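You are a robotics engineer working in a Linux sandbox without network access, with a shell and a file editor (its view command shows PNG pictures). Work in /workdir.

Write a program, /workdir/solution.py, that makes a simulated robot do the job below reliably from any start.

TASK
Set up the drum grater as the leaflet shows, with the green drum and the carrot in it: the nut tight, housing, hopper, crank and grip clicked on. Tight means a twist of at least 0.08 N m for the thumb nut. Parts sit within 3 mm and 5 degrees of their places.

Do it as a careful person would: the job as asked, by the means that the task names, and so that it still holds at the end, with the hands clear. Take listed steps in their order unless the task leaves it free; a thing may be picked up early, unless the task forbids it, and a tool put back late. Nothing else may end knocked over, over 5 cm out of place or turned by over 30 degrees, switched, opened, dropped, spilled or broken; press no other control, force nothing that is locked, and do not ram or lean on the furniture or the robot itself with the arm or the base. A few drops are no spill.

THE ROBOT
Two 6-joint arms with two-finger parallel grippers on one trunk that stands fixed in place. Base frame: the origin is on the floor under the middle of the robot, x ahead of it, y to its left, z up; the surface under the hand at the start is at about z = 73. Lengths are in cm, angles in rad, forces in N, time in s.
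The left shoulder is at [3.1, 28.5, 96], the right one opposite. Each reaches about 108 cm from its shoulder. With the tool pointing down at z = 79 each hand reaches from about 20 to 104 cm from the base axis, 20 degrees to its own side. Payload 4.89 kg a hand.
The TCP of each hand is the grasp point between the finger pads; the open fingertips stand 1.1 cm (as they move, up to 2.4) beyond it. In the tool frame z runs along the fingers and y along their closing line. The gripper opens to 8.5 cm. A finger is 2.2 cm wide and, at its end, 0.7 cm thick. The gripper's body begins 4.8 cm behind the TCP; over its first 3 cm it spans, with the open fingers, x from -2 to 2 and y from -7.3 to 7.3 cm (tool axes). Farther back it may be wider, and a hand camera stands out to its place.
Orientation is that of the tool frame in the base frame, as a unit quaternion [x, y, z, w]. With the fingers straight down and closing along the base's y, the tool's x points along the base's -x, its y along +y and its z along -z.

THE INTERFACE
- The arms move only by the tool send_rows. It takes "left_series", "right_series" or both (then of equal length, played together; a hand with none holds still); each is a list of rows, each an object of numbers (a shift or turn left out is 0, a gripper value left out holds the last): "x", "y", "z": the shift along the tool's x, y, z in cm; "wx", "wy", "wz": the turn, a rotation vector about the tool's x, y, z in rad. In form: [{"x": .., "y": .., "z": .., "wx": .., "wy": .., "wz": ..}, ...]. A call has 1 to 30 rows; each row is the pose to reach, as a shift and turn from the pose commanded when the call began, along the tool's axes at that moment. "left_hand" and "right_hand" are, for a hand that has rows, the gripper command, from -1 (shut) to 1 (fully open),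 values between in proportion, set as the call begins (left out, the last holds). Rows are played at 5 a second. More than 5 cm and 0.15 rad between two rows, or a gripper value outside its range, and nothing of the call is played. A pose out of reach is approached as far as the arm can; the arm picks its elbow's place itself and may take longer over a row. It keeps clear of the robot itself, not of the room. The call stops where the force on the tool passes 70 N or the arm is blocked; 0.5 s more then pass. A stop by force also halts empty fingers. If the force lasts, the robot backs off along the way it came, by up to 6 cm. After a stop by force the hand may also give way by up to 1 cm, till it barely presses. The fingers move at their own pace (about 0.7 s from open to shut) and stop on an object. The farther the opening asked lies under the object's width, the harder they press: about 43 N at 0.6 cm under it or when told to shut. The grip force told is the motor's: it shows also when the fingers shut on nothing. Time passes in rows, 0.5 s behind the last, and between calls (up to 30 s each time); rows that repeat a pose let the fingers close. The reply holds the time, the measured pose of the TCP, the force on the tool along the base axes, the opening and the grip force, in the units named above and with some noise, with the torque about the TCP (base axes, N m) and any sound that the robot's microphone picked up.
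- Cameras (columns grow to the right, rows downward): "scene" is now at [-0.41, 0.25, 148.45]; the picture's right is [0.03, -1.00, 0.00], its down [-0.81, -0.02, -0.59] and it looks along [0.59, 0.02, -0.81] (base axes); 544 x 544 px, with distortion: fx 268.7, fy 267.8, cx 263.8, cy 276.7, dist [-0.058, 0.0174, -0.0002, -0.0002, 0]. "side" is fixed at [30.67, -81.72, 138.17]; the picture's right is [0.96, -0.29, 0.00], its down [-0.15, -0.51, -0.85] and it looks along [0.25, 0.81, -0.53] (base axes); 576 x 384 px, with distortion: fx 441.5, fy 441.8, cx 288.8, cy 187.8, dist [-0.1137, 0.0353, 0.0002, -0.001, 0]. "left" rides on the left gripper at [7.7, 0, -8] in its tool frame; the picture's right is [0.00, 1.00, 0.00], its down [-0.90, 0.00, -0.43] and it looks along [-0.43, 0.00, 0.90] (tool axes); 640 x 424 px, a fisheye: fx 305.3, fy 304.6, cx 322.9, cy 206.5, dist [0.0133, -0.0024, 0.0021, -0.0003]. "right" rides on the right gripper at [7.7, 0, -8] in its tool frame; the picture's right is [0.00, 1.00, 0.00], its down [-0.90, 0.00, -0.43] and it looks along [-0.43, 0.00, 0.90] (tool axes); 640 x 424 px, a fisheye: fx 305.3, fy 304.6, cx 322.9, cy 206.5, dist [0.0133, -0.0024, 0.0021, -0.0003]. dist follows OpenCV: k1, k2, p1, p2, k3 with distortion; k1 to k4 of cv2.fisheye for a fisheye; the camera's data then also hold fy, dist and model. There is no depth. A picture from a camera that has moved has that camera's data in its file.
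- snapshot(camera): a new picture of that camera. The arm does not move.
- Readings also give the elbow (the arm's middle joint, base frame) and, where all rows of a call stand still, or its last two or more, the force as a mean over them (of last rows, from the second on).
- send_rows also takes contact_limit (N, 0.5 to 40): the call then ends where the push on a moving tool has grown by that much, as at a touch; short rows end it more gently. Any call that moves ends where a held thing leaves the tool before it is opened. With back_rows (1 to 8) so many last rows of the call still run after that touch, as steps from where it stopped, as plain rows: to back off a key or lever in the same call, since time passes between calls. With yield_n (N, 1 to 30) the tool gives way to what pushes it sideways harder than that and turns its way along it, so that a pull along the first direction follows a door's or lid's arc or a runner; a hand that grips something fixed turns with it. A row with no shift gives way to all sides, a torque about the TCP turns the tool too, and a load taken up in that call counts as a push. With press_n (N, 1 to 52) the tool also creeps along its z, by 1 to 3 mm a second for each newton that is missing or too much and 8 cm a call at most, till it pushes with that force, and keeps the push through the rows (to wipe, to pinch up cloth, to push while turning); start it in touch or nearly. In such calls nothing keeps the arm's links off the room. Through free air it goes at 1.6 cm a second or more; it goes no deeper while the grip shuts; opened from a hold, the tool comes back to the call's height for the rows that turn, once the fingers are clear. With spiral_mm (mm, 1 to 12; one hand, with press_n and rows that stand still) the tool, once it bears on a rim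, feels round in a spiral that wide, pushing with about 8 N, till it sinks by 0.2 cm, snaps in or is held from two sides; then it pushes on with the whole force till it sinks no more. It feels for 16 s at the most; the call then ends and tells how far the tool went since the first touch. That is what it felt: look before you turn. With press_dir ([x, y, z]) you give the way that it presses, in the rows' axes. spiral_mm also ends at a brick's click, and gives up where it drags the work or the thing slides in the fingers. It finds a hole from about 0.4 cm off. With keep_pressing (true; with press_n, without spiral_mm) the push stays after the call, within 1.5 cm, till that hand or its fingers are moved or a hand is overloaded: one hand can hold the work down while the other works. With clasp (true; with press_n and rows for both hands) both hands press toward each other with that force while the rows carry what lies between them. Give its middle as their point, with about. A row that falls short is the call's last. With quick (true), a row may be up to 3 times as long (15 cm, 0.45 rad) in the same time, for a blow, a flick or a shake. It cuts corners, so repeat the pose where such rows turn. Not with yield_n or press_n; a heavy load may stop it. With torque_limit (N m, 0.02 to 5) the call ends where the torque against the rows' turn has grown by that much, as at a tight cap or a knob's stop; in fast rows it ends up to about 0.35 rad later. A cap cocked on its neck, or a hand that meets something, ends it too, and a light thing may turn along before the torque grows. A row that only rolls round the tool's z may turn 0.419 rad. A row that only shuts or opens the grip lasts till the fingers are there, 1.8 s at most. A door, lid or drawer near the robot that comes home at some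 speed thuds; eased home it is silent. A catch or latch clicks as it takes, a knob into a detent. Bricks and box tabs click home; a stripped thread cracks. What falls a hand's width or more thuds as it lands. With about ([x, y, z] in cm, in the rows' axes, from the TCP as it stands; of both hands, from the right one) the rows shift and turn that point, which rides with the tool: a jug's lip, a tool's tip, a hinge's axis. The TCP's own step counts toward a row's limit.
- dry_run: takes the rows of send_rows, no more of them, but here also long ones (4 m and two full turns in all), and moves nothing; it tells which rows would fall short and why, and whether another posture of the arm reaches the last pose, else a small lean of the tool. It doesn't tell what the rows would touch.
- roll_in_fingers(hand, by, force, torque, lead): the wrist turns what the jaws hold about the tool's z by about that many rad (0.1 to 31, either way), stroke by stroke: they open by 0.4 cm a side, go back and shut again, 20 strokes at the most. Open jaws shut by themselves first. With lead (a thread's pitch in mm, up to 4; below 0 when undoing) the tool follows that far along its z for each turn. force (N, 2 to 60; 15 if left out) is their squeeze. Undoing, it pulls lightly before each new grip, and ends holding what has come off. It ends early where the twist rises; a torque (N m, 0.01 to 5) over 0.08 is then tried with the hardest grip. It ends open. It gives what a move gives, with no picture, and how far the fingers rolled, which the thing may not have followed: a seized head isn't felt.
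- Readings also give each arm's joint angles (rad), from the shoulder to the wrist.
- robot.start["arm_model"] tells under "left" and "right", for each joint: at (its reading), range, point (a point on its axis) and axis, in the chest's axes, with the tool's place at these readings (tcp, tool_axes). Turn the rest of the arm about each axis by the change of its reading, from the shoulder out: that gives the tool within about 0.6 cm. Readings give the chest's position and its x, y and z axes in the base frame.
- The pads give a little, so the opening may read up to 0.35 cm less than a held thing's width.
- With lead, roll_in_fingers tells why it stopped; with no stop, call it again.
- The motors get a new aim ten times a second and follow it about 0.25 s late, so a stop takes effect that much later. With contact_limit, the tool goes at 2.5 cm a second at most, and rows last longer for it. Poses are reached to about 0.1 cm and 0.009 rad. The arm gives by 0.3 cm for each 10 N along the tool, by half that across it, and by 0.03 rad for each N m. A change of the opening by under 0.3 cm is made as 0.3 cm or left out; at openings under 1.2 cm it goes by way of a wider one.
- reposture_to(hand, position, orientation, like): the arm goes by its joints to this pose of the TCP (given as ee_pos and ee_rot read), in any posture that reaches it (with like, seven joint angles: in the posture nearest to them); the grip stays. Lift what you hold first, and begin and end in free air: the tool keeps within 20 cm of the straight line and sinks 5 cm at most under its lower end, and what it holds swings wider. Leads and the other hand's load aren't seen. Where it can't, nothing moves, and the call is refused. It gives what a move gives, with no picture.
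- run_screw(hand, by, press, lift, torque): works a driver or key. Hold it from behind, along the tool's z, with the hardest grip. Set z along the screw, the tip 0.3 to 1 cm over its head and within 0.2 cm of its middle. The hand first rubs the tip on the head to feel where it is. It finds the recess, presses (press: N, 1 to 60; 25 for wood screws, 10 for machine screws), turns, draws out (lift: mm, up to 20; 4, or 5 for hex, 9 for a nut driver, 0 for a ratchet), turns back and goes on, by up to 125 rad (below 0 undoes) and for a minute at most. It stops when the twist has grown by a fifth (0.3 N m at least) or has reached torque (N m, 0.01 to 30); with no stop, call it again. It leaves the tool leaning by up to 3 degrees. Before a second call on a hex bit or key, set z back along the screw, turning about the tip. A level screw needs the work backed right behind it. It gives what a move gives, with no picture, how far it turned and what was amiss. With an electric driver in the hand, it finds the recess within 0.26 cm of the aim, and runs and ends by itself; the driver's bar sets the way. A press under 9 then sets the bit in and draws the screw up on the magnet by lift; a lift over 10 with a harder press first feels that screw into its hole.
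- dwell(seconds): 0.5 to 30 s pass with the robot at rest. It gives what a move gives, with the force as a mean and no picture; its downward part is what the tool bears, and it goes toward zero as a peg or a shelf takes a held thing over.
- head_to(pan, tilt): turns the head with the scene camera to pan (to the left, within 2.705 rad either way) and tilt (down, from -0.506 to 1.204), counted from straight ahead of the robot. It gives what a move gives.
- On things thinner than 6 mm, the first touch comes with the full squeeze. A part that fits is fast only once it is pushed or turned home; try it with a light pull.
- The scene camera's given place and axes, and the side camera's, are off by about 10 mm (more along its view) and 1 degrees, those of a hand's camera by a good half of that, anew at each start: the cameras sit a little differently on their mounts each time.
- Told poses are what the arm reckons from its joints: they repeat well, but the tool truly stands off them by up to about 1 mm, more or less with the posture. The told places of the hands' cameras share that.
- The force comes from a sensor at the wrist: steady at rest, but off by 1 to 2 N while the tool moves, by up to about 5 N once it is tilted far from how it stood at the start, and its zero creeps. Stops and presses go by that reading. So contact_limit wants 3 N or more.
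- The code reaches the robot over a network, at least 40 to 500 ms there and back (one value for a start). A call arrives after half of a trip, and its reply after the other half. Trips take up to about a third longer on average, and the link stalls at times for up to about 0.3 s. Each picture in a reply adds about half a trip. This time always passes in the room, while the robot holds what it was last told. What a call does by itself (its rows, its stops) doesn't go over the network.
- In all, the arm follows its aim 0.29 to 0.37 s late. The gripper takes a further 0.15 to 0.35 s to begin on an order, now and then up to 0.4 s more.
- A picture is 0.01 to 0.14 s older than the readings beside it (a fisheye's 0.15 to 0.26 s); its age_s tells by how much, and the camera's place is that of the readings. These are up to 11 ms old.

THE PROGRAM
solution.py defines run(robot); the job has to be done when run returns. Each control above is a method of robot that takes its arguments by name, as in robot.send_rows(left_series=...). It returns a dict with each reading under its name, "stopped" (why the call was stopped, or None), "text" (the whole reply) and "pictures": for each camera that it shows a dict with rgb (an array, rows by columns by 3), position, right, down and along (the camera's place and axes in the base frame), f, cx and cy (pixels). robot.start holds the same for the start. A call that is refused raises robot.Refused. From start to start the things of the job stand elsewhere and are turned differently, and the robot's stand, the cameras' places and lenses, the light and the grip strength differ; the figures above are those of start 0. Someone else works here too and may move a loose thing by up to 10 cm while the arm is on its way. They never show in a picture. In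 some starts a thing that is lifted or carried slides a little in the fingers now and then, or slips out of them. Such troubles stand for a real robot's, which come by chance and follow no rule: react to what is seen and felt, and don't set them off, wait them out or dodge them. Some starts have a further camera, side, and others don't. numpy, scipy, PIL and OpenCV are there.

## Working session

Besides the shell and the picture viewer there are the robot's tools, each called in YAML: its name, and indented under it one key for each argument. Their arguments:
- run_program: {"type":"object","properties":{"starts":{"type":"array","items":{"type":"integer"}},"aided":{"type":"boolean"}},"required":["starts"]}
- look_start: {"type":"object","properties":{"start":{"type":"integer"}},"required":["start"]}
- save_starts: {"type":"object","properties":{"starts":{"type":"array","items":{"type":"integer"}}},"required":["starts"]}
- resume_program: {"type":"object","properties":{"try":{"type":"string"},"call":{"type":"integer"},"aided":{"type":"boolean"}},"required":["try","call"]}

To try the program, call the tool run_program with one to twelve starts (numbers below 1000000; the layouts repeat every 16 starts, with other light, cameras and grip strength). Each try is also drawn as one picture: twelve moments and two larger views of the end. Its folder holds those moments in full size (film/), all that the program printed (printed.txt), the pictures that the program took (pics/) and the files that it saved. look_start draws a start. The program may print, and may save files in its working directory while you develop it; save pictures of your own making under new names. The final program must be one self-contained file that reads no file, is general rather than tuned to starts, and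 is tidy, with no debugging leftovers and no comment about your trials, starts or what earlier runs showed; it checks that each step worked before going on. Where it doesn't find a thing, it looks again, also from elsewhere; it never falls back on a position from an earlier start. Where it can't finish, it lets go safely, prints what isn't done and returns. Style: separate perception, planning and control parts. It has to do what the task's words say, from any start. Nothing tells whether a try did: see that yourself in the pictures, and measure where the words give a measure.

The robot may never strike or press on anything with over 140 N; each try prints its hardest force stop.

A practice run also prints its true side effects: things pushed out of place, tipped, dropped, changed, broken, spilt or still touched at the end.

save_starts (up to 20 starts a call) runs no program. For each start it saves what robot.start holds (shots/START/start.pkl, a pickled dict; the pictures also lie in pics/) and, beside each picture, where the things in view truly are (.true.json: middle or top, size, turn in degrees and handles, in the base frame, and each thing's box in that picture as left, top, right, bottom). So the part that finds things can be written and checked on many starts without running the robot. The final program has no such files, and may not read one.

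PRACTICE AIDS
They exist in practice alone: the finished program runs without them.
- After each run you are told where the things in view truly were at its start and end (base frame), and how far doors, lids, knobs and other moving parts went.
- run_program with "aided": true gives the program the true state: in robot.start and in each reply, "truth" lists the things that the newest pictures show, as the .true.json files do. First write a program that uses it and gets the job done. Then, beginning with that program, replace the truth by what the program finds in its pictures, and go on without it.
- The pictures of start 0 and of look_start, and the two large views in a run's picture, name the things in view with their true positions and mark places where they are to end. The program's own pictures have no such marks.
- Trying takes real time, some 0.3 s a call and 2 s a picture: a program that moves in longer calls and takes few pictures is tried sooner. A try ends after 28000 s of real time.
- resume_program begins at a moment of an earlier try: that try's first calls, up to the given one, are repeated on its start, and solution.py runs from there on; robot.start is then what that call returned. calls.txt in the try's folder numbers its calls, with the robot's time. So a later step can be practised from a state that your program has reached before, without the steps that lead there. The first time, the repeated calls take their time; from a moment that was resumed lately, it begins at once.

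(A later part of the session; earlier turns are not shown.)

```bash
cd /workdir; cat src/46_transfer.py
```

```text
class Seat:
    """The place of a part: on which other part, where on it, and how it goes there.

    The part moves along its own z axis, in the given sense, and overlaps its base over the last 'lead' cm.
    It may have to click in, or be let go some cm above its place."""

    def __init__(self, base, at, lead, sense=-1, clicks=False, drop=0.0, play=0.35, hands=HANDS):
        self.base, self.at, self.lead, self.sense = base, at, lead, sense
        self.clicks, self.drop, self.play, self.hands = clicks, drop, play, hands
        self.backed = base in ('drum', 'crank')   # the left hand has to steady the drum for it

    def home(self, world):
        base = world.where(self.base)
        if self.base == 'drum':
            base = nearest_twin('drum', base, SEATS['drum'].home(world))
        return base @ self.at

    def release(self, world):
        """The pose at which the fingers let the part go."""
        return self.home(world) @ shift(0, 0, self.drop)

    def way(self, world):
        return self.sense * self.home(world)[:3, 2]

    def miss(self, world, T):
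        """How far a pose is from home: short of it along the way, to the side, and in tilt."""
        local = inverse(self.home(world)) @ T
        return -self.sense * local[2, 3], np.hypot(*local[:2, 3]), angle_between(local[:3, 2], Z)

    def begun(self, world, T):
        """Whether a part at this pose is at least partly in its seat."""
        if self.base not in world.fitted:
            return False
        short, aside, tilt = self.miss(world, T)
        return -0.8 < short < self.lead + self.drop and aside < 0.7 and tilt < 15 * DEG


SEATS = {   # in the leaflet's order
    'bowl': Seat('stand', shift(-7.48, 0, PLATE_TOP), 0.5),
    'housing': Seat('stand', HOUSING_ON_STAND, 1.95, clicks=True),
    'drum': Seat('housing', pose(axes(X, -Z), (-5.2, 0, 0)), 11.6, sense=1, hands=('left',)),
    'bush': Seat('drum', shift(0, 0, 8.85), 3.95, play=0.85, hands=('right',)),
    'crank': Seat('drum', shift(0, 0, 10.6), 2.2, clicks=True, hands=('right',)),
    'nut': Seat('drum', shift(0, 0, 11.8), 1.0, hands=('right',)),
    'grip': Seat('crank', shift(6.4, 0, 0.75), 2.05, clicks=True, hands=('right',)),
    'hopper': Seat('housing', shift(0, 0, 7.04), 1.2, clicks=True),
    'carrot': Seat('housing', shift(0, 0, 2.6), 2.7, drop=5.4, play=0.7),
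    'pusher': Seat('housing', shift(0, 0, 6.18), 4.45, play=0.7),
}
BACK_OFF = 5.0    # how far the open hand stands back before and after a hold
STANDOFF = 2.0    # how far a part stands before its base when it is lined up


def seated_pose(world, name):
    """The pose of a part exactly in its seat, turned there as it is now as far as the seat allows."""
    home, T = SEATS[name].home(world), world.poses[name]
    return home @ turn(Z * roll_to(home, T)) if name in ('drum', 'crank') else nearest_twin(name, home, T)


def true_up(world):
    """Takes the fitted parts to lie exactly in their seats, so that plans do not hang on errors of measurement."""
    for name in world.fitted[1:]:
        world.move(name, seated_pose(world, name))


class Hold:
    """A grasp at one place: the tool's pose there, how wide the fingers may open, and the way that leads the part there."""

    def __init__(self, hand, grasp, tool, opening, part, way=-Z):
        self.hand, self.grasp, self.tool, self.opening, self.part, self.way = hand, grasp, tool, opening, part, way

    def moved_with(self, name, T):
        """The tool's pose for the same hold on the part at a slightly different pose."""
        return nearest_twin(name, T, self.part) @ inverse(self.part) @ self.tool


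class Site:
    """All holds of one hand on a part at one pose, by grasp and by twin, with their costs.

    A hold's clearance is checked only when a plan asks for that hold."""

    def __init__(self, space, name, T, way=-Z, travel=4.0, grasps=None, slacks=(2.2, 1.4, 0.9), upright=0.7):
        self.space, self.T, self.way, self.travel, self.slacks = space, T, way, travel, slacks
        self.grasps = grasps or grasps_of(name)
        self.tools = T @ twins(name) @ np.array([g.tool for g in self.grasps])[:, None]
        q = space.arm.solve(self.tools)
        cost = strain(q) + 0.04 * np.abs(q - space.world.joints[space.hand]).sum(axis=1)
        self.cost = cost.reshape(self.tools.shape[:2]) + upright * (1 + self.tools[..., 2, 2])
        for tools, grasp, cost in zip(self.tools, self.grasps, self.cost):
            lowest = (tools[:, 2, :3] @ gripper_corners(round(grasp.width, 1)).T).min(axis=1) + tools[:, 2, 3]
            cost[np.isnan(cost) | (tools[:, 2, 2] > 0.12) | (lowest < space.world.level - BOARD_THICK)] = np.inf
        for hand, tool in space.world.balked:
            near = np.linalg.norm(self.tools[..., :3, 3] - tool[:3, 3], axis=2) < BACK_OFF + 2
            self.cost += 1.5 * (hand == space.hand) * near * (np.sum(self.tools[..., :3, :3] * tool[:3, :3], axis=(2, 3)) > 2.85)
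        self.openings = np.full(self.cost.shape, np.nan)

    def check(self, g):
        """Checks the cheapest hold with a grasp; tells whether that had been done before."""
        if np.isnan(self.openings[g]).all():
            self.cost[g, self.space.fingers_blocked(self.tools[g], self.grasps[g].width)] = np.inf
        k = self.cost[g].argmin()
        if not np.isnan(self.openings[g, k]):
            return True
        if np.isinf(self.cost[g, k]):
            return False
        grasp, G = self.grasps[g], self.tools[g, k]
        drawn = [shift(-self.way * d) @ G for d in np.linspace(0, self.travel, 2 + int(self.travel / 3))]
        closed = self.space.along([drawn], grasp.width)[0][0]
        options = [(np.inf, 0.0)]
        for slack in self.slacks if closed > 0.05 else ():
            room = self.space.along([[G @ shift(0, 0, -d) for d in (0, BACK_OFF / 2, BACK_OFF)]], grasp.opening(slack))[0][0]
            if room > 0.05:
                options.append((0.4 * (self.slacks[0] - slack) + tightness(min(room, closed)), grasp.opening(slack)))
            if room >= min(0.6, closed):
                break
        extra, self.openings[g, k] = min(options)
        self.cost[g, k] += extra
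        return False

    def hold(self, g):
        k = self.cost[g].argmin()
        return Hold(self.space.hand, self.grasps[g], self.tools[g, k], self.openings[g, k], self.T, self.way)

    def holds(self):
        """(cost, hold) for the free holds, the cheapest first; of grasps that are much alike only the best."""
        extra = np.array([grasp.cost for grasp in self.grasps])
        while np.isfinite((self.cost.min(axis=1) + extra).min()):
            g = (self.cost.min(axis=1) + extra).argmin()
            if self.check(g):
                yield self.cost[g].min() + extra[g], self.hold(g)
                extra[[self.grasps[g].resembles(grasp) for grasp in self.grasps]] = np.inf

    def best(self):
        """The cheapest free hold, or None."""
        return next(self.holds(), (np.inf, None))[1]


def seat_site(space, name, grasps=None, at=None):
    """The holds that bring a part into its seat, or that take it at a pose in which it is there already."""
    seat, world = SEATS[name], space.world
    T, travel = (seat.release(world), seat.lead + STANDOFF) if at is None else (at, 0.0)
    site = Site(space, name, T, seat.way(world), travel, grasps, (1.6, 1.0, 0.5), 0.2)
    drawn_back = strain(space.arm.solve(shift(-site.way * (travel + 1.5)) @ site.tools))
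    site.cost += np.nan_to_num(drawn_back, nan=3.0).reshape(site.cost.shape) / 2
    if name == 'nut':   # the farther the hand can turn it, the better
        reach = np.isfinite(site.cost).mean(axis=1)
        site.cost += (np.array([2.0 * (g.tilt > 5) for g in site.grasps]) + 0.8 / (reach + 0.01) - 0.8)[:, None]
    if name == 'crank':   # it clicks on only under a push through its hub
        site.cost[[g.width < 1.5 for g in site.grasps]] = np.inf
    return site


def steadying_hold(world):
    """The left hand's hold on the drum in the housing."""
    world = copy.copy(world)
    world.held, world.joints = dict.fromkeys(HANDS), {hand: world.arms[hand].solve(PARKED[hand])[0] for hand in HANDS}
    return seat_site(Space(world, 'left', ['drum']), 'drum', at=SEATS['drum'].home(world)).best()


def seat_space(world, hand, name):
    """The room that a hand has at a part's seat, where the other one has made way or steadies the drum."""
    hold = SEATS[name].backed and not world.steadying and steadying_hold(world)
    if hold:
        world = world.posed(hold)
        world.steadying = True
    return Space(world, hand, [name], making_way=True)


def push_hold(world, name):
    """The best of pushes_on for a part in its seat, as a hold."""
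    without, slacks = (['crank', 'grip'], (2.0, 1.5)) if name == 'grip' else ([name], (0.0,))
    options = []
    for hand in HANDS:
        if not world.busy(hand):
            space = Space(world, hand, without, making_way=True)
            site = Site(space, name, seated_pose(world, name), travel=0.0, grasps=pushes_on(name), slacks=slacks, upright=0.2)
            site.cost[site.tools[..., 2, 0] < -0.1] += 1.0   # better with the camera on top
            options += itertools.islice(site.holds(), 1)
    return min(options, key=lambda option: option[0], default=(np.inf, None))[1]


def carrot_offset(world):
    """Where the middle of the carrot is in the housing's frame, whose x runs along the drum."""
    return carry(inverse(world.poses['housing']) @ world.poses['carrot'], SHAPES['carrot'].centre)


def fingertip_hold(world, opening=6.0):
    """The right hand with one finger down the chute, its tip on the carrot, and the other one outside the hopper; or None."""
    along, across, _ = carrot_offset(world)
    top = world.poses['housing'] @ shift(along / 2, 0, 5.98) @ turn(Z * np.pi * (across < 0))
    leaning = turn(X * 10 * DEG) @ pose(axes(-Z, -X)) @ shift(0, -opening / 2 - 0.37, -fingertip(opening))
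    tools = np.array([top @ turn(Z * side) @ leaning @ turn(Z * flip) for side in (0, np.pi) for flip in (0, np.pi)])
    room, q = Space(world, 'right', ['carrot'], making_way=True).along([[shift(0, 0, d) @ T for d in (0, 3, 6)] for T in tools], opening)
    cost = np.where(room > 0.15, strain(q) + [0, 0, 0.3, 0.3], np.inf)
    return Hold('right', None, tools[cost.argmin()], opening, world.poses['carrot']) if cost.min() < 1 else None


def resting_poses(world, name, ups=None):
    """(cost, pose) for ways to set a part down, at the roomiest place on each third of the board."""
    shape, poses = SHAPES[name], []
    ups = ups or RESTS[name][:SAFE_RESTS.get(name, 3)]
    tree = cKDTree(np.concatenate([carry(T, thing.skin)[:, :2] for thing, T in world.things([name])]))
    spots = board_points(world.board)
    room = np.minimum(np.minimum(tree.query(spots[:, :2])[0], 1 - world.off_board(spots)), 10)
    merit = room - 0.05 * np.hypot(spots[:, 0] - 55, spots[:, 1])
    spots = [spots[third[merit[third].argmax()]] for third in np.array_split(np.arange(len(spots)), 3)]
    for spot, (rank, up) in itertools.product(spots, enumerate(ups)):
        level = turn(swing(up, Z) if up[2] > -0.999 else X * np.pi)
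        for a in np.arange(0, 2 * np.pi / (shape.folds if abs(up[2]) > 0.999 else 1), np.pi / 4):
            R = (turn(Z * a) @ level)[:3, :3]
            rise = -((shape.corners - shape.centre) @ R[2]).min()
            T = pose(R, spot + Z * rise - R @ shape.centre)
            outline = carry(T, shape.corners)
            if tree.query(outline[:, :2])[0].min() > 1.5 and world.off_board(outline).max() < -0.5:
                poses.append((0.6 * min(rank, 2), T))
    return poses


def resting_hold(space, name, grasp):
    """The best hold for setting down a part that is held with a grasp, if need be just as it hangs, or None."""
    level = [T for _, T in sorted(resting_poses(space.world, name), key=lambda rest: rest[0])]
    hanging = [shift(0, 0, 0.8) @ T for _, T in resting_poses(space.world, name, [-grasp.tool[:3, 2]])]
    for T in level + hanging:
        hold = Site(space, name, T, grasps=[grasp]).best()
        if hold:
            return hold
    return None


def free_turn(space, tool, axis, centre, opening):
    """How far back and how far on the open hand can turn about an axis, as two angles."""
    ends = []
    for sense in (-1, 1):
        angles = sense * np.arange(0, 5.6, 0.1)
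        q = space.arm.solve([turn(axis * a, centre) @ tool for a in angles])
        fine = (np.abs(np.diff(q, axis=0)).max(axis=1) < 0.35) & (space.clearance(q[1:], opening) > 0.02) & (q[1:, 2] > 0.3)
        ends.append(angles[np.append(fine, False).argmin()])
    return max(ends[0], ends[1] - 5.6), ends[1]


SAFE_RESTS = {'bowl': 1, 'housing': 4, 'drum': 1, 'bush': 2, 'crank': 1, 'nut': 2}
SET_DOWN_COST, HANDOVER_COST = 3.0, 4.0
FACING = {'left': -65 * DEG, 'right': 65 * DEG}   # the headings with which the hands face each other


def showing_poses(world, hand):
    """Tool poses in which a hand holds a part out to the other one, over the free front of the board."""
    spot = carry(world.board, np.array([-4.0, -14.0, 24.0]))
    return [pose(axes(slanted(FACING[hand], slant * DEG), X), spot) @ turn(Z * roll * DEG)
            for slant, roll in itertools.product((45, 75, 10), (0, 90, 180, 270))]


def plan_handover(world, name, giver, grasp):
    """How the other hand can take a part over for its seat: (cost, the giver's hold, the taker's hold), or None."""
    taker, opening = other(giver), grasp.opening(1.0)
    afterwards = copy.copy(world)
    afterwards.held, afterwards.steadying = dict.fromkeys(HANDS), False
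    seating = seat_site(seat_space(afterwards, taker, name), name)
    wanted = [Grasp(hold.grasp.tool, hold.grasp.width, hold.grasp.tilt, cost) for cost, hold in itertools.islice(seating.holds(), 6)]
    options = []
    for tool in showing_poses(world, giver):
        effort = strain(world.arms[giver].solve(tool))[0]
        if not wanted or not effort < 1.0:
            continue
        show = Hold(giver, grasp, tool, opening, tool @ inverse(grasp.tool))
        site = Site(Space(world.posed(show), taker, [name]), name, show.part, travel=0.0, grasps=wanted, slacks=(1.6, 1.0), upright=0.2)
        site.cost[site.tools[..., :3, 2] @ tool[:3, 2] > 0.35] = np.inf
        cost, take = next(site.holds(), (np.inf, None))
        if take:
            away = [[tool @ shift(0, 0, -d) for d in (0, BACK_OFF / 2, BACK_OFF)]]
            room = Space(world.posed(take), giver, [name]).along(away, opening)[0][0]
            if room > 0.2:
                options.append((cost + effort + tightness(room), show, take))
    return min(options, key=lambda option: option[0], default=None)


class Routes:
    """The ways in which a part can get from where it lies to its seat: directly, by setting it down, or from hand to hand.

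    A place is (cost of stopping there, {hand: site}). Costs start as hopeful guesses and are checked as routes use them."""

    def __init__(self, world, name):
        self.world, self.name = world, name
        self.spaces = {hand: Space(world, hand, [name], making_way=True) for hand in HANDS if not world.busy(hand)}
        self.grasp_costs = np.array([g.cost for g in grasps_of(name)])
        self.places = [self.place(0, world.poses[name], -lifting_way(world, name)),
                       (0, {hand: seat_site(seat_space(world, hand, name), name) for hand in SEATS[name].hands})]
        self.givers = [other(hand) for hand in SEATS[name].hands if other(hand) in self.spaces]
        self.handovers, self.handed_from = {}, {}

    def place(self, stop, T, way=-Z):
        return stop, {hand: Site(space, self.name, T, way) for hand, space in self.spaces.items()}

    def add_stops(self, ups):
        self.places += [self.place(SET_DOWN_COST + extra, T) for extra, T in resting_poses(self.world, self.name, ups)]

    def handover(self, giver, grasp):
        if (giver, grasp) not in self.handovers:
            self.handovers[giver, grasp] = plan_handover(self.world, self.name, giver, grasp) if len(self.handovers) < 16 else None
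        return self.handovers[giver, grasp]

    def check_handover(self, i):
        """Finds the hold by which to take the part from a place in order to hand it over."""
        options = [(np.inf, None)]
        for giver in self.givers:
            for cost, hold in itertools.islice(self.places[i][1][giver].holds(), 5):
                if self.handover(giver, hold.grasp):
                    options.append((cost + HANDOVER_COST + self.handover(giver, hold.grasp)[0], hold))
                    break
        self.handed_from[i] = min(options, key=lambda option: option[0])

    def cheapest(self):
        """The cheapest route's cost and its first move: the hold to take the part by, and where to leave it.

        That is a hold to set it down by, 'seat' or 'other hand'."""
        while True:
            costs = np.array([[sites[hand].cost.min(axis=1) if hand in sites else self.grasp_costs + np.inf for hand in HANDS]
                              for _, sites in self.places])
            takes = costs + self.grasp_costs
            moves = takes.reshape(len(costs), 1, -1) + costs.reshape(len(costs), -1)
            lengths = moves.min(axis=2) + [stop for stop, _ in self.places]
            handed = takes[:, [hand in self.givers for hand in HANDS]].min(axis=(1, 2), initial=np.inf) + HANDOVER_COST + 1
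            for i, (cost, _) in self.handed_from.items():
                handed[i] = cost
            by_hand = handed < lengths[:, 1]
            lengths[by_hand, 1] = handed[by_hand]
            totals, before = dijkstra(np.where(np.isfinite(lengths), lengths + 1e-6, 0), indices=0, return_predecessors=True)
            if not np.isfinite(totals[1]):
                return np.inf, None, None
            checked, to = True, 1
            while to:
                i = before[to]
                if to == 1 and by_hand[i]:
                    if i not in self.handed_from:
                        checked = False
                        self.check_handover(i)
                    move = self.handed_from[i][1], 'other hand'
                else:
                    hand, g = divmod(moves[i, to].argmin(), len(self.grasp_costs))
                    take, leave = (self.places[k][1][HANDS[hand]] for k in (i, to))
                    checked = all([take.check(g), leave.check(g), checked])
                    move = take.hold(g), 'seat' if to == 1 else leave.hold(g)
                to = i
            if checked:
                return totals[1], *move


def plan_transfer(world, name):
    """The cost of bringing a loose part to its seat, the hold to take it by, and where to leave it."""
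    routes = Routes(world, name)
    plan = routes.cheapest()
    as_it_lies = [world.poses[name][2, :3]]
    for ups, good_enough in ((None, SET_DOWN_COST + 2), (as_it_lies, 5 * SET_DOWN_COST)):
        if plan[0] > good_enough and any(site.best() for site in routes.places[0][1].values()):
            routes.add_stops(ups)
            plan = routes.cheapest()
    return plan
```

```bash
cd /workdir; cat src/60_control.py; cat src/44_grasp.py
```

```text
# ---------------------------------------------------------------- control

class Setback(Exception):
    """Something went otherwise than planned; the step may be tried again."""


GIVE = 0.03   # how far in cm an arm gives for each newton


class Body:
    """Drives the arms and keeps the world's record of them up to date."""

    def __init__(self, robot, world):
        self.robot, self.world = robot, world
        self.mounts = {hand: Mount() for hand in HANDS}
        self.reading = dict(robot.start)
        self.zeros = {hand: np.zeros((2, 3)) for hand in HANDS}
        self.clicked = False   # whether a part was heard to click on since the last taring
        self.popped = False    # whether the housing's clip was heard to come undone since it was last pressed on
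        self.undone = False    # whether it has stayed silent since, so that the next click may be its own
        self.note(robot.start)

    def listen(self, reply):
        for sound in re.findall('pop|snap', str(reply.get('heard'))):
            self.clicked = self.clicked or sound == 'snap' and not self.undone
            self.undone = sound == 'pop'
            self.popped = self.popped or self.undone
        return reply

    def note(self, reply):
        self.reading.update(self.listen(reply))
        for hand in HANDS:
            self.world.joints[hand] = np.array(self.reading[hand + '_joint angles'])[[0, 1, 3, 4, 5, 6]]
            self.world.gaps[hand] = float(self.reading[hand + '_finger_gap'])
            self.world.tools[hand] = pose(Rotation.from_quat(self.reading[hand + '_ee_rot']).as_matrix(),
                                          self.reading[hand + '_ee_pos'])
        return reply

    def tool(self, hand):
        return self.world.tools[hand]

    def wrench(self, hand):
        """The force on a tool and the torque about its TCP, counted from the last taring."""
        return np.array([self.reading[hand + '_force'], self.reading[hand + '_wrist_torque']], float) - self.zeros[hand]

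    def zero(self, hand):
        """Takes what a hand felt last for no load."""
        self.zeros[hand] += self.wrench(hand)

    def tare(self, hand):
        """Rests to learn what a hand feels without a load, and begins to listen anew."""
        self.rest(hand, 3)
        self.zero(hand)
        self.clicked = False

    def twist(self, hand, axis, point):
        """The torque in N m that a hand feels about an axis through a point."""
        force, torque = self.wrench(hand)
        return float((torque + np.cross(self.tool(hand)[:3, 3] - point, force) / 100) @ axis)

    def play_together(self, series, **options):
        """Sends each hand's tool poses as rows, with more rows in front if the first is far; gives the reason if the robot stopped."""
        stride = np.array([4.9, 0.147]) * (3 if options.get('quick') else 1)
        while max(map(len, series.values())):
            more = min(20, int(max((apart(self.tool(hand), poses[0]) / stride).max() for hand, poses in series.items())))
            for hand, poses in series.items():
                rows = [np.array([*T[:3, 3], *rotation_vector(T)]) for T in inverse(self.tool(hand)) @ poses[:30 - more]]
                rows[:0] = [rows[0] * (k + 1) / (more + 1) for k in range(more)]
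                options[hand + '_series'] = [dict(zip(('x', 'y', 'z', 'wx', 'wy', 'wz'), map(float, row))) for row in rows]
            try:
                reply = self.note(self.robot.send_rows(**options))
            except self.robot.Refused as refusal:
                raise Setback(f'a move was refused: {refusal}') from refusal
            if reply['stopped']:
                return reply['stopped']
            series = {hand: poses[30 - more:] for hand, poses in series.items()}
        return None

    def play(self, hand, poses, opening=None, **options):
        if opening is not None:
            options[hand + '_hand'] = float(np.clip(2 * opening / WIDEST - 1, -1, 1))
        return self.play_together({hand: poses}, **options)

    def line(self, hand, goal, pace=3.0, about=(0, 0, 0), **options):
        """Moves a point of the tool straight to where it is at the goal, by so many cm a row."""
        here = self.tool(hand)
        about = np.asarray(about, float)
        step = offset(here, goal, about)
        distance, angle = apart(here, goal)
        count = max(1, int(np.ceil(max(distance / pace, angle / min(0.13, 0.06 * pace)))))
        return self.play(hand, [shift(k * step[:3]) @ turn(k * step[3:], carry(here, about)) @ here
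                                for k in np.minimum(1, np.arange(1, count + 2) / count)], **options)

    def back_off(self, hand, distance):
        """Draws an empty hand back along its fingers."""
        goal = self.tool(hand) @ shift(0, 0, -distance)
        if 'left the tool' in (self.line(hand, goal, 1.5) or ''):
            self.line(hand, goal, 1.5)

    def rest(self, hand, rows=1, opening=None, **options):
        """Stands still, for the fingers to move or for a steady force reading."""
        return self.play(hand, [self.tool(hand)] * rows, opening, **options)

    def travel(self, hand, goal, opening=None, margin=1.2):
        """Takes the tool, and what it holds, to a pose by a free path."""
        world, arm = self.world, self.world.arms[hand]
        end = arm.solve(goal)[0]
        if np.isnan(end).any():
            raise Setback('out of reach')
        space, gap, load = Space(world, hand), max(world.gaps[hand], opening or 0), world.held[hand]
        path = plan_path(space, world.joints[hand], end, gap, load, margin)
        if path is None and space.clearance(world.joints[hand], gap, load)[0] < 0.6:
            self.line(hand, roomiest_way(space, self.tool(hand), world.gaps[hand], load), 0.5, contact_limit=6)
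            path = plan_path(space, world.joints[hand], end, gap, load, margin)
        if path is None:
            world.balked.append((hand, goal))
            raise Setback('no free path')
        q = np.concatenate([joint_line(arm, a, b) for a, b in zip([world.joints[hand]] + path, path)] + [[end]])
        stopped = self.play(hand, arm.forward(q)[0], opening)
        if stopped:
            raise Setback(stopped)
        distance, angle = apart(self.tool(hand), goal)
        if distance > 0.25 or angle > 0.012:
            self.line(hand, goal)
            distance, angle = apart(self.tool(hand), goal)
        if distance > 1.0 or angle > 0.06:
            world.balked.append((hand, goal))
            raise Setback('the arm fell short')
        self.zero(hand)

    def park(self, hand):
        """Takes an empty hand to its own side, out of the other's way."""
        if not self.world.busy(hand) and apart(self.tool(hand), PARKED[hand])[0] > 2:
            self.travel(hand, PARKED[hand])

    def pressing(self, hand, way, force):
        """The options of a call in which a hand keeps pushing along a direction, allowing for what it reads unloaded."""
        reading = float(np.clip(force - self.zeros[hand][0] @ way, 1, 52))
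        return dict(press_n=reading, press_dir=[float(c) for c in way @ self.tool(hand)[:3, :3]])

    def eased(self, hand, way):
        """The tool's pose, shifted so that it gives way to the force across a direction."""
        force = self.wrench(hand)[0]
        return shift(np.clip(GIVE * (force - way * (force @ way)), -0.2, 0.2)) @ self.tool(hand)

    def press(self, hand, way, force, rows=5, **options):
        """Pushes along a direction with a set force."""
        return self.play(hand, [self.tool(hand)] * rows, **self.pressing(hand, way, force), **options)

    def touch(self, hand, way, distance):
        """Creeps along a direction until the tool meets something; tells whether it did."""
        return bool(self.line(hand, shift(way * distance) @ self.tool(hand), 0.06, contact_limit=3.5))

    def load(self, forces):
        """Shifts the hands by as much as their arms give in coming to push with these forces; gives the least of their pushes."""
        series = {}
        for hand, force in forces.items():
            missing, along = force + self.wrench(hand)[0], self.tool(hand)[:3, 2]
            step = GIVE / 2 * (missing + along * (missing @ along))
            series[hand] = [shift(share * step) @ self.tool(hand) for share in (0.5, 1, 1, 1)]
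        self.play_together(series)
        return min(-self.wrench(hand)[0] @ unit(force) for hand, force in forces.items())

    def clasp(self, way, force):
        """Pushes with the right hand along a way and with the left one against it; gives the lesser push."""
        return self.load({'left': -force * way, 'right': force * way})

    def lean(self, hand, way, force=3.2):
        """Steps along a way, giving way sideways, until the hand bears on something with most of a light force."""
        for _ in range(12):
            if self.load({hand: force * way}) > 0.75 * force - 0.6:
                return

    def holds_together(self, way):
        """Tries with a light pull whether what the right hand has put on along a way is fast on what the left one holds."""
        pull = 0.0
        for _ in range(8):
            pull = self.clasp(-way, max(0, pull) + 2.5)
            if pull > 3:
                break
        for _ in range(2):
            self.clasp(way, 0.5)
        return pull > 3

    def picture(self, hand):
        reply = self.listen(self.robot.snapshot(camera=hand))
        view = View(reply['pictures'][hand], self.mounts[hand], round(self.world.gaps[hand], 1))
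        if self.world.board is not None:
            view.balance(board_points(self.world.board))
        return view


class Grasp:
    """A way to hold a part: the tool's pose in the part's frame, and the part's width between the pads."""

    def __init__(self, tool, width, tilt, cost):
        self.tool, self.width, self.tilt, self.cost = tool, width, tilt, cost

    def opening(self, slack):
        return min(WIDEST, self.width + slack)

    def resembles(self, grasp):
        return self.width == grasp.width and angle_between(self.tool[:3, 2], grasp.tool[:3, 2]) < 20 * DEG


def pinches(point, closing, approach, width, tilts, depths, cost=0.0, sides=(0.0,)):
    """Grasps at a point, tilted about the closing line, with the fingertips some depth past the point."""
    closing, grasps = unit(closing), []
    for tilt, depth, side, flip in itertools.product(tilts, depths, sides, (1, -1)):
        z = turn(closing * tilt * DEG)[:3, :3] @ unit(approach)
        x = np.cross(closing, z)
        tcp = np.array(point) - z * (fingertip(width) - depth) + x * side * np.sign(tilt)
        if tilt or not side:
            grasps.append(Grasp(pose(axes(z, x * flip), tcp), width, abs(tilt),
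                                cost + 0.6 * (1 - depth / depths[0]) + 0.5 * abs(side)))
    return grasps


def corner_pinches(point, closing, down, width, reach):
    """Slanting grasps for a part that lies low in a tight place: a corner of the pads reaches so far down past the point."""
    return [g for tilt in (0, 30, -30, 45, -45, 60, -60) for g in
            pinches(point, closing, down, width, (tilt,), ((reach - 1.1 * np.sin(abs(tilt) * DEG)) / np.cos(tilt * DEG),), 2.0)]


@functools.lru_cache(maxsize=None)
def grasps_of(name):
    """The grasps of a part, up to turns that leave it the same, in which only the pads touch it."""
    every, half = range(-165, 181, 15), range(-90, 91, 15)
    wall = unit([0.36, 0, 0.93])
    grasps = {
        'bowl': lambda: (pinches([4.02, 0, 3.15], np.cross(Y, wall), -wall, 0.4, (0, 15, -15, 30, -30), (0.9,))
                         + pinches([0, 0, 0.9], Y, Z, 7.0, (0, 15, -15), (0.5,), 3.0)),
        'housing': lambda: ([g for c in (X, Y) for z in (6.4, 5.0) for g in
                             pinches([0, 0, z], c, -Z, 3.96, range(-135, 136, 15), (1.3, 0.7), 0.2 * (6.4 - z))]
                            + pinches([0.48, 0, -4.2], X, Z, 3.66, range(-120, 121, 15), (0.8,), 1.0)
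                            + [g for c in (Y, Z) for x in (-3.3, 3.65) for g in
                               pinches([x, 0, 0], c, -X * np.sign(x), 6.04, range(-90, 91, 30), (1.0,), 1.0)]),
        'drum': lambda: [g for a in np.arange(-45, 45, 7.5) * DEG for c in [np.array([-np.sin(a), np.cos(a), 0])] for g in (
            pinches([0, 0, -0.2], c, np.cross(c, Z), 5.76, (0,), (1.3,))
            + pinches([0, 0, 0.45], c, Z, 5.76, (0, 30, -30, 60, -60), (0.45,), 0.8, (0, 0.6, -0.6))
            + pinches([0, 0, 4.5], c, np.cross(c, Z), 5.18, (0, 30, -30), (1.0,), 1.0))],
        'bush': lambda: (pinches([0, 0, 1.3], Y, -Z, 3.18, every, (0.26,), 0, (0, 0.7, -0.7))
                         + pinches([0, 0, 1.2], Y, -Z, 3.18, every, (0.7,), 0.3)
                         + pinches([0, 0, 0.35], Y, Z, 2.3, (0, 15, -15), (0.3,), 0.5)
                         + pinches([0, 0, 0.8], Z, -X, 1.59, (0,), (0.9,), 1.0)),
        'crank': lambda: (pinches([0, 0, 0.65], Y, -Z, 1.96, every, (0.42, 0.2), 0, (0, 0.7, -0.7))
                          + pinches([3.4, 0, 0.35], Y, -Z, 0.98, every, (0.2,), 1.5)
                          + pinches([3.4, 0, 0.35], Z, -Y, 0.7, every, (0.4,), 1.5)
                          + [g for down in (Y, -Y) for x in (3.4, 4.6) for g in corner_pinches([x, 0, 0.35], Z, down, 0.7, 0.45)]
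                          + [g for down in (Y, -Y) for g in corner_pinches([0, 0, 0.6], Z, down, 1.19, 0.6)]
                          + [g for c in (X, Y, X + Y, X - Y) for g in corner_pinches([6.4, 0, 2.0], c, -Z, 0.74, 0.9)]),
        'nut': lambda: (pinches([0, 0, 0.7], Y, -Z, 2.84, every, (0.4, 0.2), 0, (0, 0.7, -0.7))
                        + pinches([0, 0, 0.87], Z, -X, 1.75, (0,), (0.9,), 1.0)),
        'grip': lambda: (pinches([0, 0, 2.0], Y, -Z, 2.14, every, (0.7, 0.35))
                         + pinches([0, 0, 1.76], Z, -X, 3.52, (0,), (0.7, 0.3), 2.0)),
        'hopper': lambda: (pinches([0, 0, 3.4], Y, -Z, 5.8, every, (1.2, 0.7))
                           + pinches([0, 0, 0.6], Y, Z, 4.68, range(-60, 61, 15), (0.5,), 0.5)
                           + pinches([0, 2.58, 3.0], unit([0, 0.956, -0.293]), [0, -0.293, -0.956], 0.35, (0, 20, -20), (0.7,), 1.5)),
        'carrot': lambda: (pinches([0, 0, 2.9], Y, -Z, 2.86, half, (0.6,))
                           + pinches([0, 0, 1.8], Y, -Z, 2.86, every, (0.9, 0.5), 0.5)),
        'pusher': lambda: (pinches([0, 0, 5.3], Y, -Z, 3.18, half, (0.9, 0.5))
                           + [g for c in (Y, X + Y) for g in pinches([0, 0, 7.5], c, -Z, 2.64, (0,), (0.8,), 0.3)]
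                           + pinches([0, 0, 3.3], Y, -Z, 3.18, every, (0.9,), 0.5)),
    }[name]()
    skin = SHAPES[name].skin

    def only_pads(g):
        local = carry(inverse(g.tool), skin)
        return (box_distance(local, gripper_boxes(round(g.width, 1))[4:]).min() > 0.15
                and box_distance(local, gripper_boxes(round(g.opening(1.0), 1))).min() > 0.05)

    return [g for g in grasps if only_pads(g)]


def pushes_on(name):
    """Grasps that make a part click on without trusting to friction.

    The fingers' ends stand just short of its hub or across two corners of its rim; the grip is squeezed together with the crank."""
    return {
        'housing': lambda: pinches([0, 0, 8.24], X + Y, -Z, 3.3, (0,), (-0.4,)) + pinches([0, 0, 8.24], X - Y, -Z, 3.3, (0,), (-0.4,)),
        'hopper': lambda: pinches([0, 0, 3.57], X + Y, -Z, 5.9, (0,), (-0.4,)),
        'crank': lambda: [g for tilt in (15, 30, 45, 60) for c in (Y, X + Y, X - Y, X) for g in
                          pinches([0, 0, 1.19], c, -Z, 1.25, (tilt, -tilt), (-0.5,), tilt / 60, (1.1,))],
        'grip': lambda: pinches([0, 0, 1.43], Z, -X, 4.3, (0,), (0.9,)),
    }[name]()


def twins(name):
    folds = SHAPES[name].folds
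    return np.array([turn(Z * 2 * np.pi * k / folds) for k in range(folds)])
```

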